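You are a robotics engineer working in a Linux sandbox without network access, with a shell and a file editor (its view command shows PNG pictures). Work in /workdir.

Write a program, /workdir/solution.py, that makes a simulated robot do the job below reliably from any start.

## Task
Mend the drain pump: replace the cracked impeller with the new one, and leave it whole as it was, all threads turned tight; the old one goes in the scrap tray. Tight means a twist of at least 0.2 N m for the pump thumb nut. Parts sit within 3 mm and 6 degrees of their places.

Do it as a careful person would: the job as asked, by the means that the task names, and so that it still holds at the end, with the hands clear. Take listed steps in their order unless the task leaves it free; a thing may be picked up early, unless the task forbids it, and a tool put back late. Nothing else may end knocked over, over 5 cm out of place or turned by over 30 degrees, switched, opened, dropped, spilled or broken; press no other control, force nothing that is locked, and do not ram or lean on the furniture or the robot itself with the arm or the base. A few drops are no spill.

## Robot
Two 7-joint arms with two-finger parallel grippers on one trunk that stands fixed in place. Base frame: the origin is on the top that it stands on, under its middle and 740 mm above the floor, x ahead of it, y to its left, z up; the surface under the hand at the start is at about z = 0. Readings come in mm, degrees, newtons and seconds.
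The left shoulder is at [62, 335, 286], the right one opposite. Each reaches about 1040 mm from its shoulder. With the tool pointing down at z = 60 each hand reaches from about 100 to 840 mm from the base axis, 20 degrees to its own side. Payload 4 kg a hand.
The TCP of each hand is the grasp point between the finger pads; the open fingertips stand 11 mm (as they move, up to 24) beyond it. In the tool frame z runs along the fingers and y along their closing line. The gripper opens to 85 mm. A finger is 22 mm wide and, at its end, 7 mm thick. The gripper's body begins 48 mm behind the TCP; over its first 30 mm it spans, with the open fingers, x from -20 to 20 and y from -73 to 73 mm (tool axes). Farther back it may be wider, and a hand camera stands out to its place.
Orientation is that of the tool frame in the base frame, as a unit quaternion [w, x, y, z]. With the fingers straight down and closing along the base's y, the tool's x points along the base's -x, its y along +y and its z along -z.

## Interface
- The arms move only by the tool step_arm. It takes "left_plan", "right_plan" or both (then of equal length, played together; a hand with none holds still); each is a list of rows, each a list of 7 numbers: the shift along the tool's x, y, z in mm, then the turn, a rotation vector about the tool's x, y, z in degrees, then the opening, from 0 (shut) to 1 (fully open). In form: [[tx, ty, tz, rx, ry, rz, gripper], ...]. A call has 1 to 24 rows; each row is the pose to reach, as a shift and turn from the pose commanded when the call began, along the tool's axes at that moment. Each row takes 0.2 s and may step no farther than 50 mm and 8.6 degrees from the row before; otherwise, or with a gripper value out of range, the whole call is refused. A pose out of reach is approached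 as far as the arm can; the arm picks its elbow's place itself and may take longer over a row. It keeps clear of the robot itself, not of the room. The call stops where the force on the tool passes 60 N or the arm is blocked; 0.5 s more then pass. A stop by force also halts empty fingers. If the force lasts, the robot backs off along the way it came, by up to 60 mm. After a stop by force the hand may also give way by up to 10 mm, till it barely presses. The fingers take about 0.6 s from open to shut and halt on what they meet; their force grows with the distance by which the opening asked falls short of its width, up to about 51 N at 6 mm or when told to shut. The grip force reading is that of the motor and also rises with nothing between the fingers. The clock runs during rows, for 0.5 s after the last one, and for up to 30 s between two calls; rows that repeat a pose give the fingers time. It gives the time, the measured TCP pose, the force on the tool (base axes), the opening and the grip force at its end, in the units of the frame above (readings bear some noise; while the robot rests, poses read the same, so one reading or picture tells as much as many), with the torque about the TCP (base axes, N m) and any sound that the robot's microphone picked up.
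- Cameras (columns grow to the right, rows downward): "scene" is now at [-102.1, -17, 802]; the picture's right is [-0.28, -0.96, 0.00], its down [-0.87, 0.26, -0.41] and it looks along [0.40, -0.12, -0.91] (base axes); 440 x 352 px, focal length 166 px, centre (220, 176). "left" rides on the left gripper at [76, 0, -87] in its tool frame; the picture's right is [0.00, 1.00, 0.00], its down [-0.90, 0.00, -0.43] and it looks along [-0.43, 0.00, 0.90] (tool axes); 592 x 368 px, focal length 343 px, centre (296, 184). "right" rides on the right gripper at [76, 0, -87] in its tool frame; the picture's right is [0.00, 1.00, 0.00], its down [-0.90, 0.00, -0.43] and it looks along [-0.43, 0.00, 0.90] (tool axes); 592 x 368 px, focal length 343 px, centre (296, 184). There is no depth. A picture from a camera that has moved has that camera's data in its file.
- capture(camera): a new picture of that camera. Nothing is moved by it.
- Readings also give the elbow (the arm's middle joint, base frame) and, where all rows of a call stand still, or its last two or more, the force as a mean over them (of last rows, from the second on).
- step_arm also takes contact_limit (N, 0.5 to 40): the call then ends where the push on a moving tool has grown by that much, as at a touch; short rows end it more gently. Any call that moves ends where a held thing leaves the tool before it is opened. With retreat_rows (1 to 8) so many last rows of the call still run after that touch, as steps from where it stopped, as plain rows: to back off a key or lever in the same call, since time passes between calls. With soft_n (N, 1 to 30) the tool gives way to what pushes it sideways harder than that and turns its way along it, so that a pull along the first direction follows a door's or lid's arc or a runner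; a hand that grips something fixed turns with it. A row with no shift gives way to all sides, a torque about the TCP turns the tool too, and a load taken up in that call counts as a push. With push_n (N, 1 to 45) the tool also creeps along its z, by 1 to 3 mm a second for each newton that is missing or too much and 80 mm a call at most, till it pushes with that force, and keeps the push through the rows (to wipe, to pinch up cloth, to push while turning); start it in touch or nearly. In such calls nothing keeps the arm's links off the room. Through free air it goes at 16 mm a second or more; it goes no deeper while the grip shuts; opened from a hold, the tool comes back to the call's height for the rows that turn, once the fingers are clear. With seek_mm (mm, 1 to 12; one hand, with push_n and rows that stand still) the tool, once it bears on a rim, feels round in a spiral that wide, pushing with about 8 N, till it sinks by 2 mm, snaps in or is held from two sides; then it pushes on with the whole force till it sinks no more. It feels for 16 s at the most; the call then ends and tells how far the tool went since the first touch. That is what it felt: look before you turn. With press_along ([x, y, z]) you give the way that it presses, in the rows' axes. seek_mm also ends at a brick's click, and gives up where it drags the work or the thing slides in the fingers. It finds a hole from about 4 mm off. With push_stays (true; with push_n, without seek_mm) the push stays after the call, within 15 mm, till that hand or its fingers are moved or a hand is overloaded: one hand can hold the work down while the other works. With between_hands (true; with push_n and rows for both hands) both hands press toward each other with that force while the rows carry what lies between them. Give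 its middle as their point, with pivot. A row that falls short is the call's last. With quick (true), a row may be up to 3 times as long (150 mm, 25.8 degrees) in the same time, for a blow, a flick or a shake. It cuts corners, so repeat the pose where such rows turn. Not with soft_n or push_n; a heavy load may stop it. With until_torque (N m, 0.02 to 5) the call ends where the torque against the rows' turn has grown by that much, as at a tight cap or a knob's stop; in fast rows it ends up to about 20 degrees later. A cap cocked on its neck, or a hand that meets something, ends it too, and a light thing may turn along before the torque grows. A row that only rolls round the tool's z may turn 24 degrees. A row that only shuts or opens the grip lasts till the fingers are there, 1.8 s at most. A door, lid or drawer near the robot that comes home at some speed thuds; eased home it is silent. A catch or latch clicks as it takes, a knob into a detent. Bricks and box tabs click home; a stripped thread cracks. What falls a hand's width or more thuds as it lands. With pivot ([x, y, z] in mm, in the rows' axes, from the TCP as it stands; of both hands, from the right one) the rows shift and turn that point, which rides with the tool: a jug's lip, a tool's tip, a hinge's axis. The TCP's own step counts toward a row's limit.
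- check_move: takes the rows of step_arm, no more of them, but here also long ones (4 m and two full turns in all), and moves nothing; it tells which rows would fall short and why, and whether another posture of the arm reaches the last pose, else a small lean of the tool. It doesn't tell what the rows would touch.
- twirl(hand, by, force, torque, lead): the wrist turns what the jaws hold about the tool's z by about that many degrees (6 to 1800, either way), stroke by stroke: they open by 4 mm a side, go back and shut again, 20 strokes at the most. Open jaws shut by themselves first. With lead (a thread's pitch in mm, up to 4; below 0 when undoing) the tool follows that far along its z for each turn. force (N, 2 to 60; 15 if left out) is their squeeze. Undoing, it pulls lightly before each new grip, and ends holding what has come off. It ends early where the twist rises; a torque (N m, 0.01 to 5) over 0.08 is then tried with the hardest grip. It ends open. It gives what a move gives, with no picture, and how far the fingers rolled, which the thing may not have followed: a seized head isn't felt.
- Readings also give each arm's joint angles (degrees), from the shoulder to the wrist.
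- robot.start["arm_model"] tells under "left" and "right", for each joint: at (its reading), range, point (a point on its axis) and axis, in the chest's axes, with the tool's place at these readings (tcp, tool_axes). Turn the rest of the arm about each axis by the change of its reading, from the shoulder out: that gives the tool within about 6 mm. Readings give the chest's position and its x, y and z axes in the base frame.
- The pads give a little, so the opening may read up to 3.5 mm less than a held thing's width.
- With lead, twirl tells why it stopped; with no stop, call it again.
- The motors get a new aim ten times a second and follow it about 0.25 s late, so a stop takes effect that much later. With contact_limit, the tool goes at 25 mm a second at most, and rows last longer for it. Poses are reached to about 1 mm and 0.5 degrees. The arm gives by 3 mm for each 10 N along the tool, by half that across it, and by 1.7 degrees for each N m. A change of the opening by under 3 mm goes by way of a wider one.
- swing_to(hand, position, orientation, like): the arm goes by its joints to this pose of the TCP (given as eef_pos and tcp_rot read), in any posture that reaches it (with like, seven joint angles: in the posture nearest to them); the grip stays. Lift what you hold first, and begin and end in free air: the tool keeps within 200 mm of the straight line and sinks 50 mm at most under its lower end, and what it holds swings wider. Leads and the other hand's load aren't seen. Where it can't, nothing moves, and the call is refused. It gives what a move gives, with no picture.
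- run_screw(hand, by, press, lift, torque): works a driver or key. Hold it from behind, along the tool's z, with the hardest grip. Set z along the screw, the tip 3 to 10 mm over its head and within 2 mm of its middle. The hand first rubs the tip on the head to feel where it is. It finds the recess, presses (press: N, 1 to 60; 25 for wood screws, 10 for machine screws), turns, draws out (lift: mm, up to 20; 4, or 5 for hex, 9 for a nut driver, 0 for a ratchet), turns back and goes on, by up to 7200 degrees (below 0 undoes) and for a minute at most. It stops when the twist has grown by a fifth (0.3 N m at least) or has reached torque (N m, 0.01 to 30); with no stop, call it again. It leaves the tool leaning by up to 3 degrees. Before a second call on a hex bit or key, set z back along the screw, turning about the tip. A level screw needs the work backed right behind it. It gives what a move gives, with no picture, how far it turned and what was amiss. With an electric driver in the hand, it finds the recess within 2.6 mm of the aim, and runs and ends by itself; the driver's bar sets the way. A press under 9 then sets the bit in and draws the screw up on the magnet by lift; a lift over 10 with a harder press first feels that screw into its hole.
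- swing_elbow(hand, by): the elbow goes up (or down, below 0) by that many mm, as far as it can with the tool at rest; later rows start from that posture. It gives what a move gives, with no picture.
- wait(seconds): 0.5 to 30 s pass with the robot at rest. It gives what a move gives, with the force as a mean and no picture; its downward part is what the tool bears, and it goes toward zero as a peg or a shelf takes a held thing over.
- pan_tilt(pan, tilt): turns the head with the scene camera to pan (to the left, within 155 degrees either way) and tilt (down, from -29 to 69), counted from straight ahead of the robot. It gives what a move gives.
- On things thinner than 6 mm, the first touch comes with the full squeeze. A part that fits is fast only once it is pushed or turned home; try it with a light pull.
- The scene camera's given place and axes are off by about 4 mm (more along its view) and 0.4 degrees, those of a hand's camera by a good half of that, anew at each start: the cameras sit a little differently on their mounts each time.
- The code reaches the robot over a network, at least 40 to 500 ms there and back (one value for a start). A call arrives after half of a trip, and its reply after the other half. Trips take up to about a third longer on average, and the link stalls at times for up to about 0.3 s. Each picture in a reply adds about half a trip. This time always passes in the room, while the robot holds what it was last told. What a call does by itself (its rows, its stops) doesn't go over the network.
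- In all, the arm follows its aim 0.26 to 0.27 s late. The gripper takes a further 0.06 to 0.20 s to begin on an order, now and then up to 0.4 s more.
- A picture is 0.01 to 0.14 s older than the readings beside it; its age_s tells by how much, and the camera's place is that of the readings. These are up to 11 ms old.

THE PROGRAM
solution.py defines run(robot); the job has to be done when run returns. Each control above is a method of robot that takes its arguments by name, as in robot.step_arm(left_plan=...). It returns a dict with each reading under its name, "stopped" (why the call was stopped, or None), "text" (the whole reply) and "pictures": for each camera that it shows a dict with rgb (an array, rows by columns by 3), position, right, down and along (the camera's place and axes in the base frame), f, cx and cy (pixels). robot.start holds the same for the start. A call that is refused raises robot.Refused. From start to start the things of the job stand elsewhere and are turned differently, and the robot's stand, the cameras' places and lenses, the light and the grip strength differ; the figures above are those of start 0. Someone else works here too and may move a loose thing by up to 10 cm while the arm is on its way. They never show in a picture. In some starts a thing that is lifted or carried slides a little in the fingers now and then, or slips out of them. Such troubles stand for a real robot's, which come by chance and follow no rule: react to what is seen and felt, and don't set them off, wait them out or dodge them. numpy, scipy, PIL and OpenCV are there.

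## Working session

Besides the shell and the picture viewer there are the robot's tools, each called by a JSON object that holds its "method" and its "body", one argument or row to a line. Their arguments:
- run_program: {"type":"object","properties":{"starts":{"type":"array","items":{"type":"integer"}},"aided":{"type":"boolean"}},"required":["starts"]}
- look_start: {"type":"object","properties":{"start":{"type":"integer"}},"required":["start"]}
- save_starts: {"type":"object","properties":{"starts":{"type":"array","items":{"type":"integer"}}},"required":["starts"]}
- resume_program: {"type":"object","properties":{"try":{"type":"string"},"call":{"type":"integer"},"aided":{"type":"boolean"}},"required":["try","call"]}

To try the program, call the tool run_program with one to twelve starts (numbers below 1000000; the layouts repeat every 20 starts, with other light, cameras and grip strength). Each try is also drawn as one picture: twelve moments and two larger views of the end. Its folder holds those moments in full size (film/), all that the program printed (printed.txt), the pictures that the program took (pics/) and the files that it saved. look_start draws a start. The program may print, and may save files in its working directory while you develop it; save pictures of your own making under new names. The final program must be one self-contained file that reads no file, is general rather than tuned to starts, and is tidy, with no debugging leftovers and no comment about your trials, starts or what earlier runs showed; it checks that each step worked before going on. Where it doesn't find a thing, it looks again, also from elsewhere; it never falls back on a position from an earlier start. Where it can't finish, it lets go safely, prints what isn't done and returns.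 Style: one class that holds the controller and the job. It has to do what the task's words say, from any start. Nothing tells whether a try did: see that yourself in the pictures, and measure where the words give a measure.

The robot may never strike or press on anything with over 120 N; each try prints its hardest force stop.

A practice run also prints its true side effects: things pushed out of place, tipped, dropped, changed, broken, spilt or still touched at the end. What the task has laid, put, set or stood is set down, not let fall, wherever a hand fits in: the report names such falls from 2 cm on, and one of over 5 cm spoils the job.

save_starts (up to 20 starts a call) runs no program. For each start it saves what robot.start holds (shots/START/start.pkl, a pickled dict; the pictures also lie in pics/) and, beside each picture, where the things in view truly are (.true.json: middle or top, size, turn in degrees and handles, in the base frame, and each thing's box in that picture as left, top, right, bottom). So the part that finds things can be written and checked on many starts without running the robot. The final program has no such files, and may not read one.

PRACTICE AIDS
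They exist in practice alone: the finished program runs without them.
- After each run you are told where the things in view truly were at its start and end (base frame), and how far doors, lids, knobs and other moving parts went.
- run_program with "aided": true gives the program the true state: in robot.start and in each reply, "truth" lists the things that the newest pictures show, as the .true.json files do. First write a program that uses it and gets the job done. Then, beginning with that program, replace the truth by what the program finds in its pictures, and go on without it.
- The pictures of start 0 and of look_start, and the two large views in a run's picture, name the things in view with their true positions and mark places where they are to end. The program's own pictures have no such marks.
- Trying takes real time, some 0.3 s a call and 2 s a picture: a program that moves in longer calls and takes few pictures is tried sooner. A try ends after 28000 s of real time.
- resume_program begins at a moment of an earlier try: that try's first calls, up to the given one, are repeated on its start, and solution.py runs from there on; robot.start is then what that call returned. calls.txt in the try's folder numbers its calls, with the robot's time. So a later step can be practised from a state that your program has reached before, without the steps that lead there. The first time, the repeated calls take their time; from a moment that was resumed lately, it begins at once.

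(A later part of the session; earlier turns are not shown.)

View /workdir/pics/s046.png

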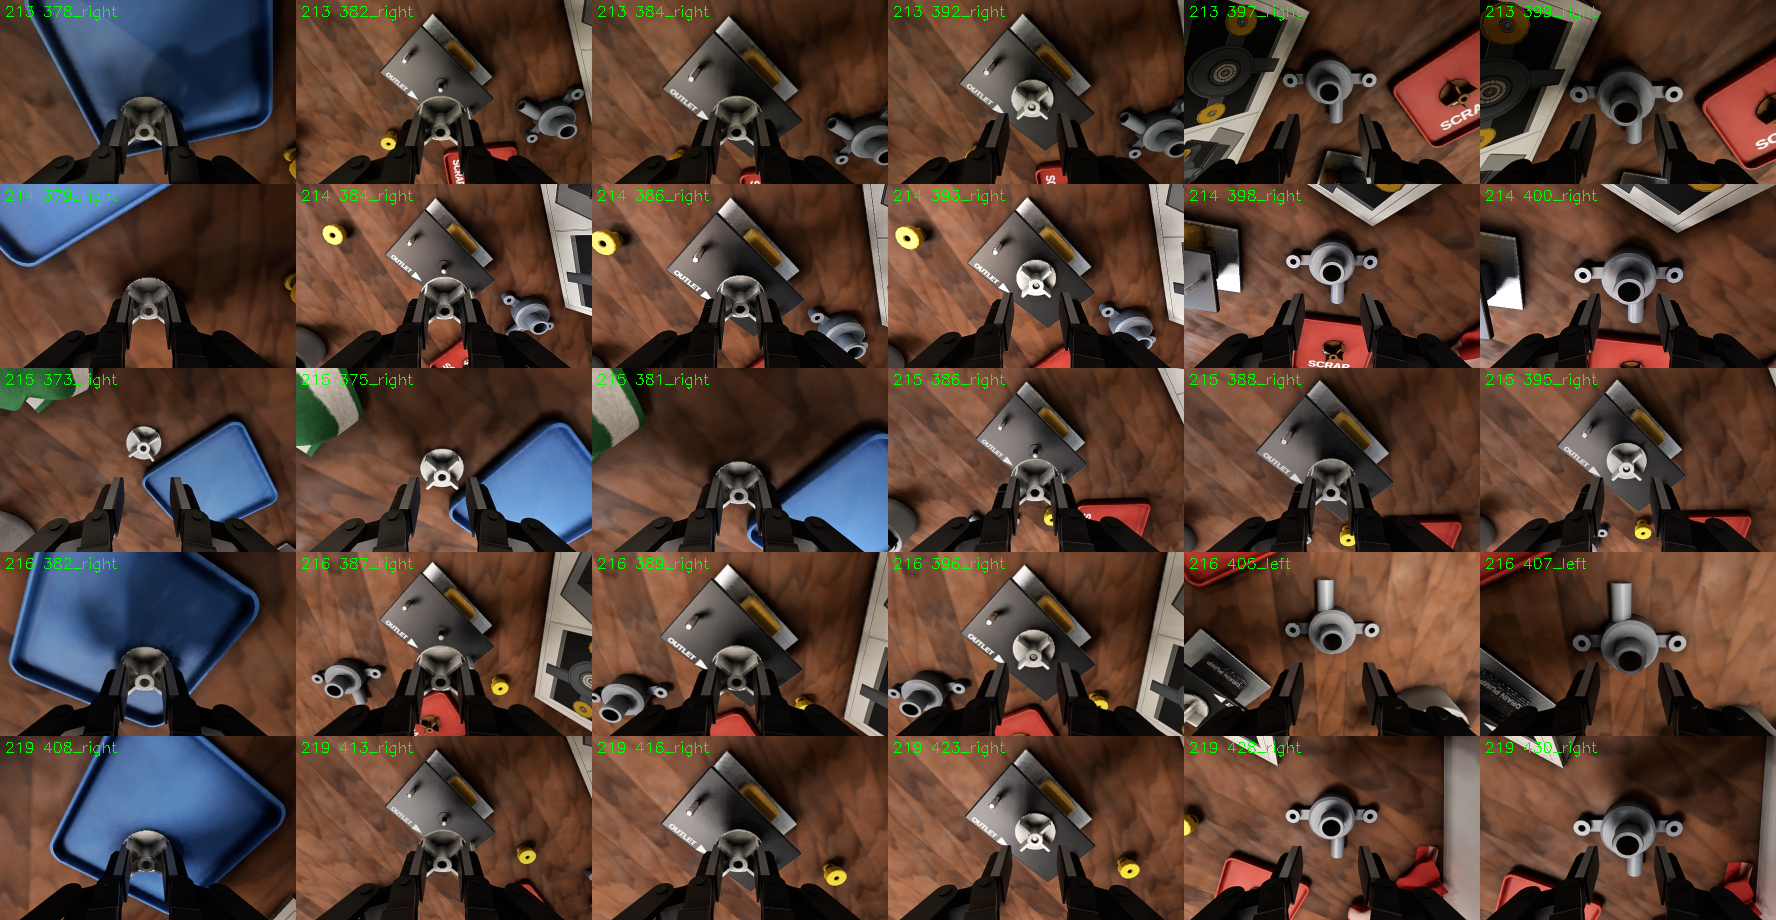

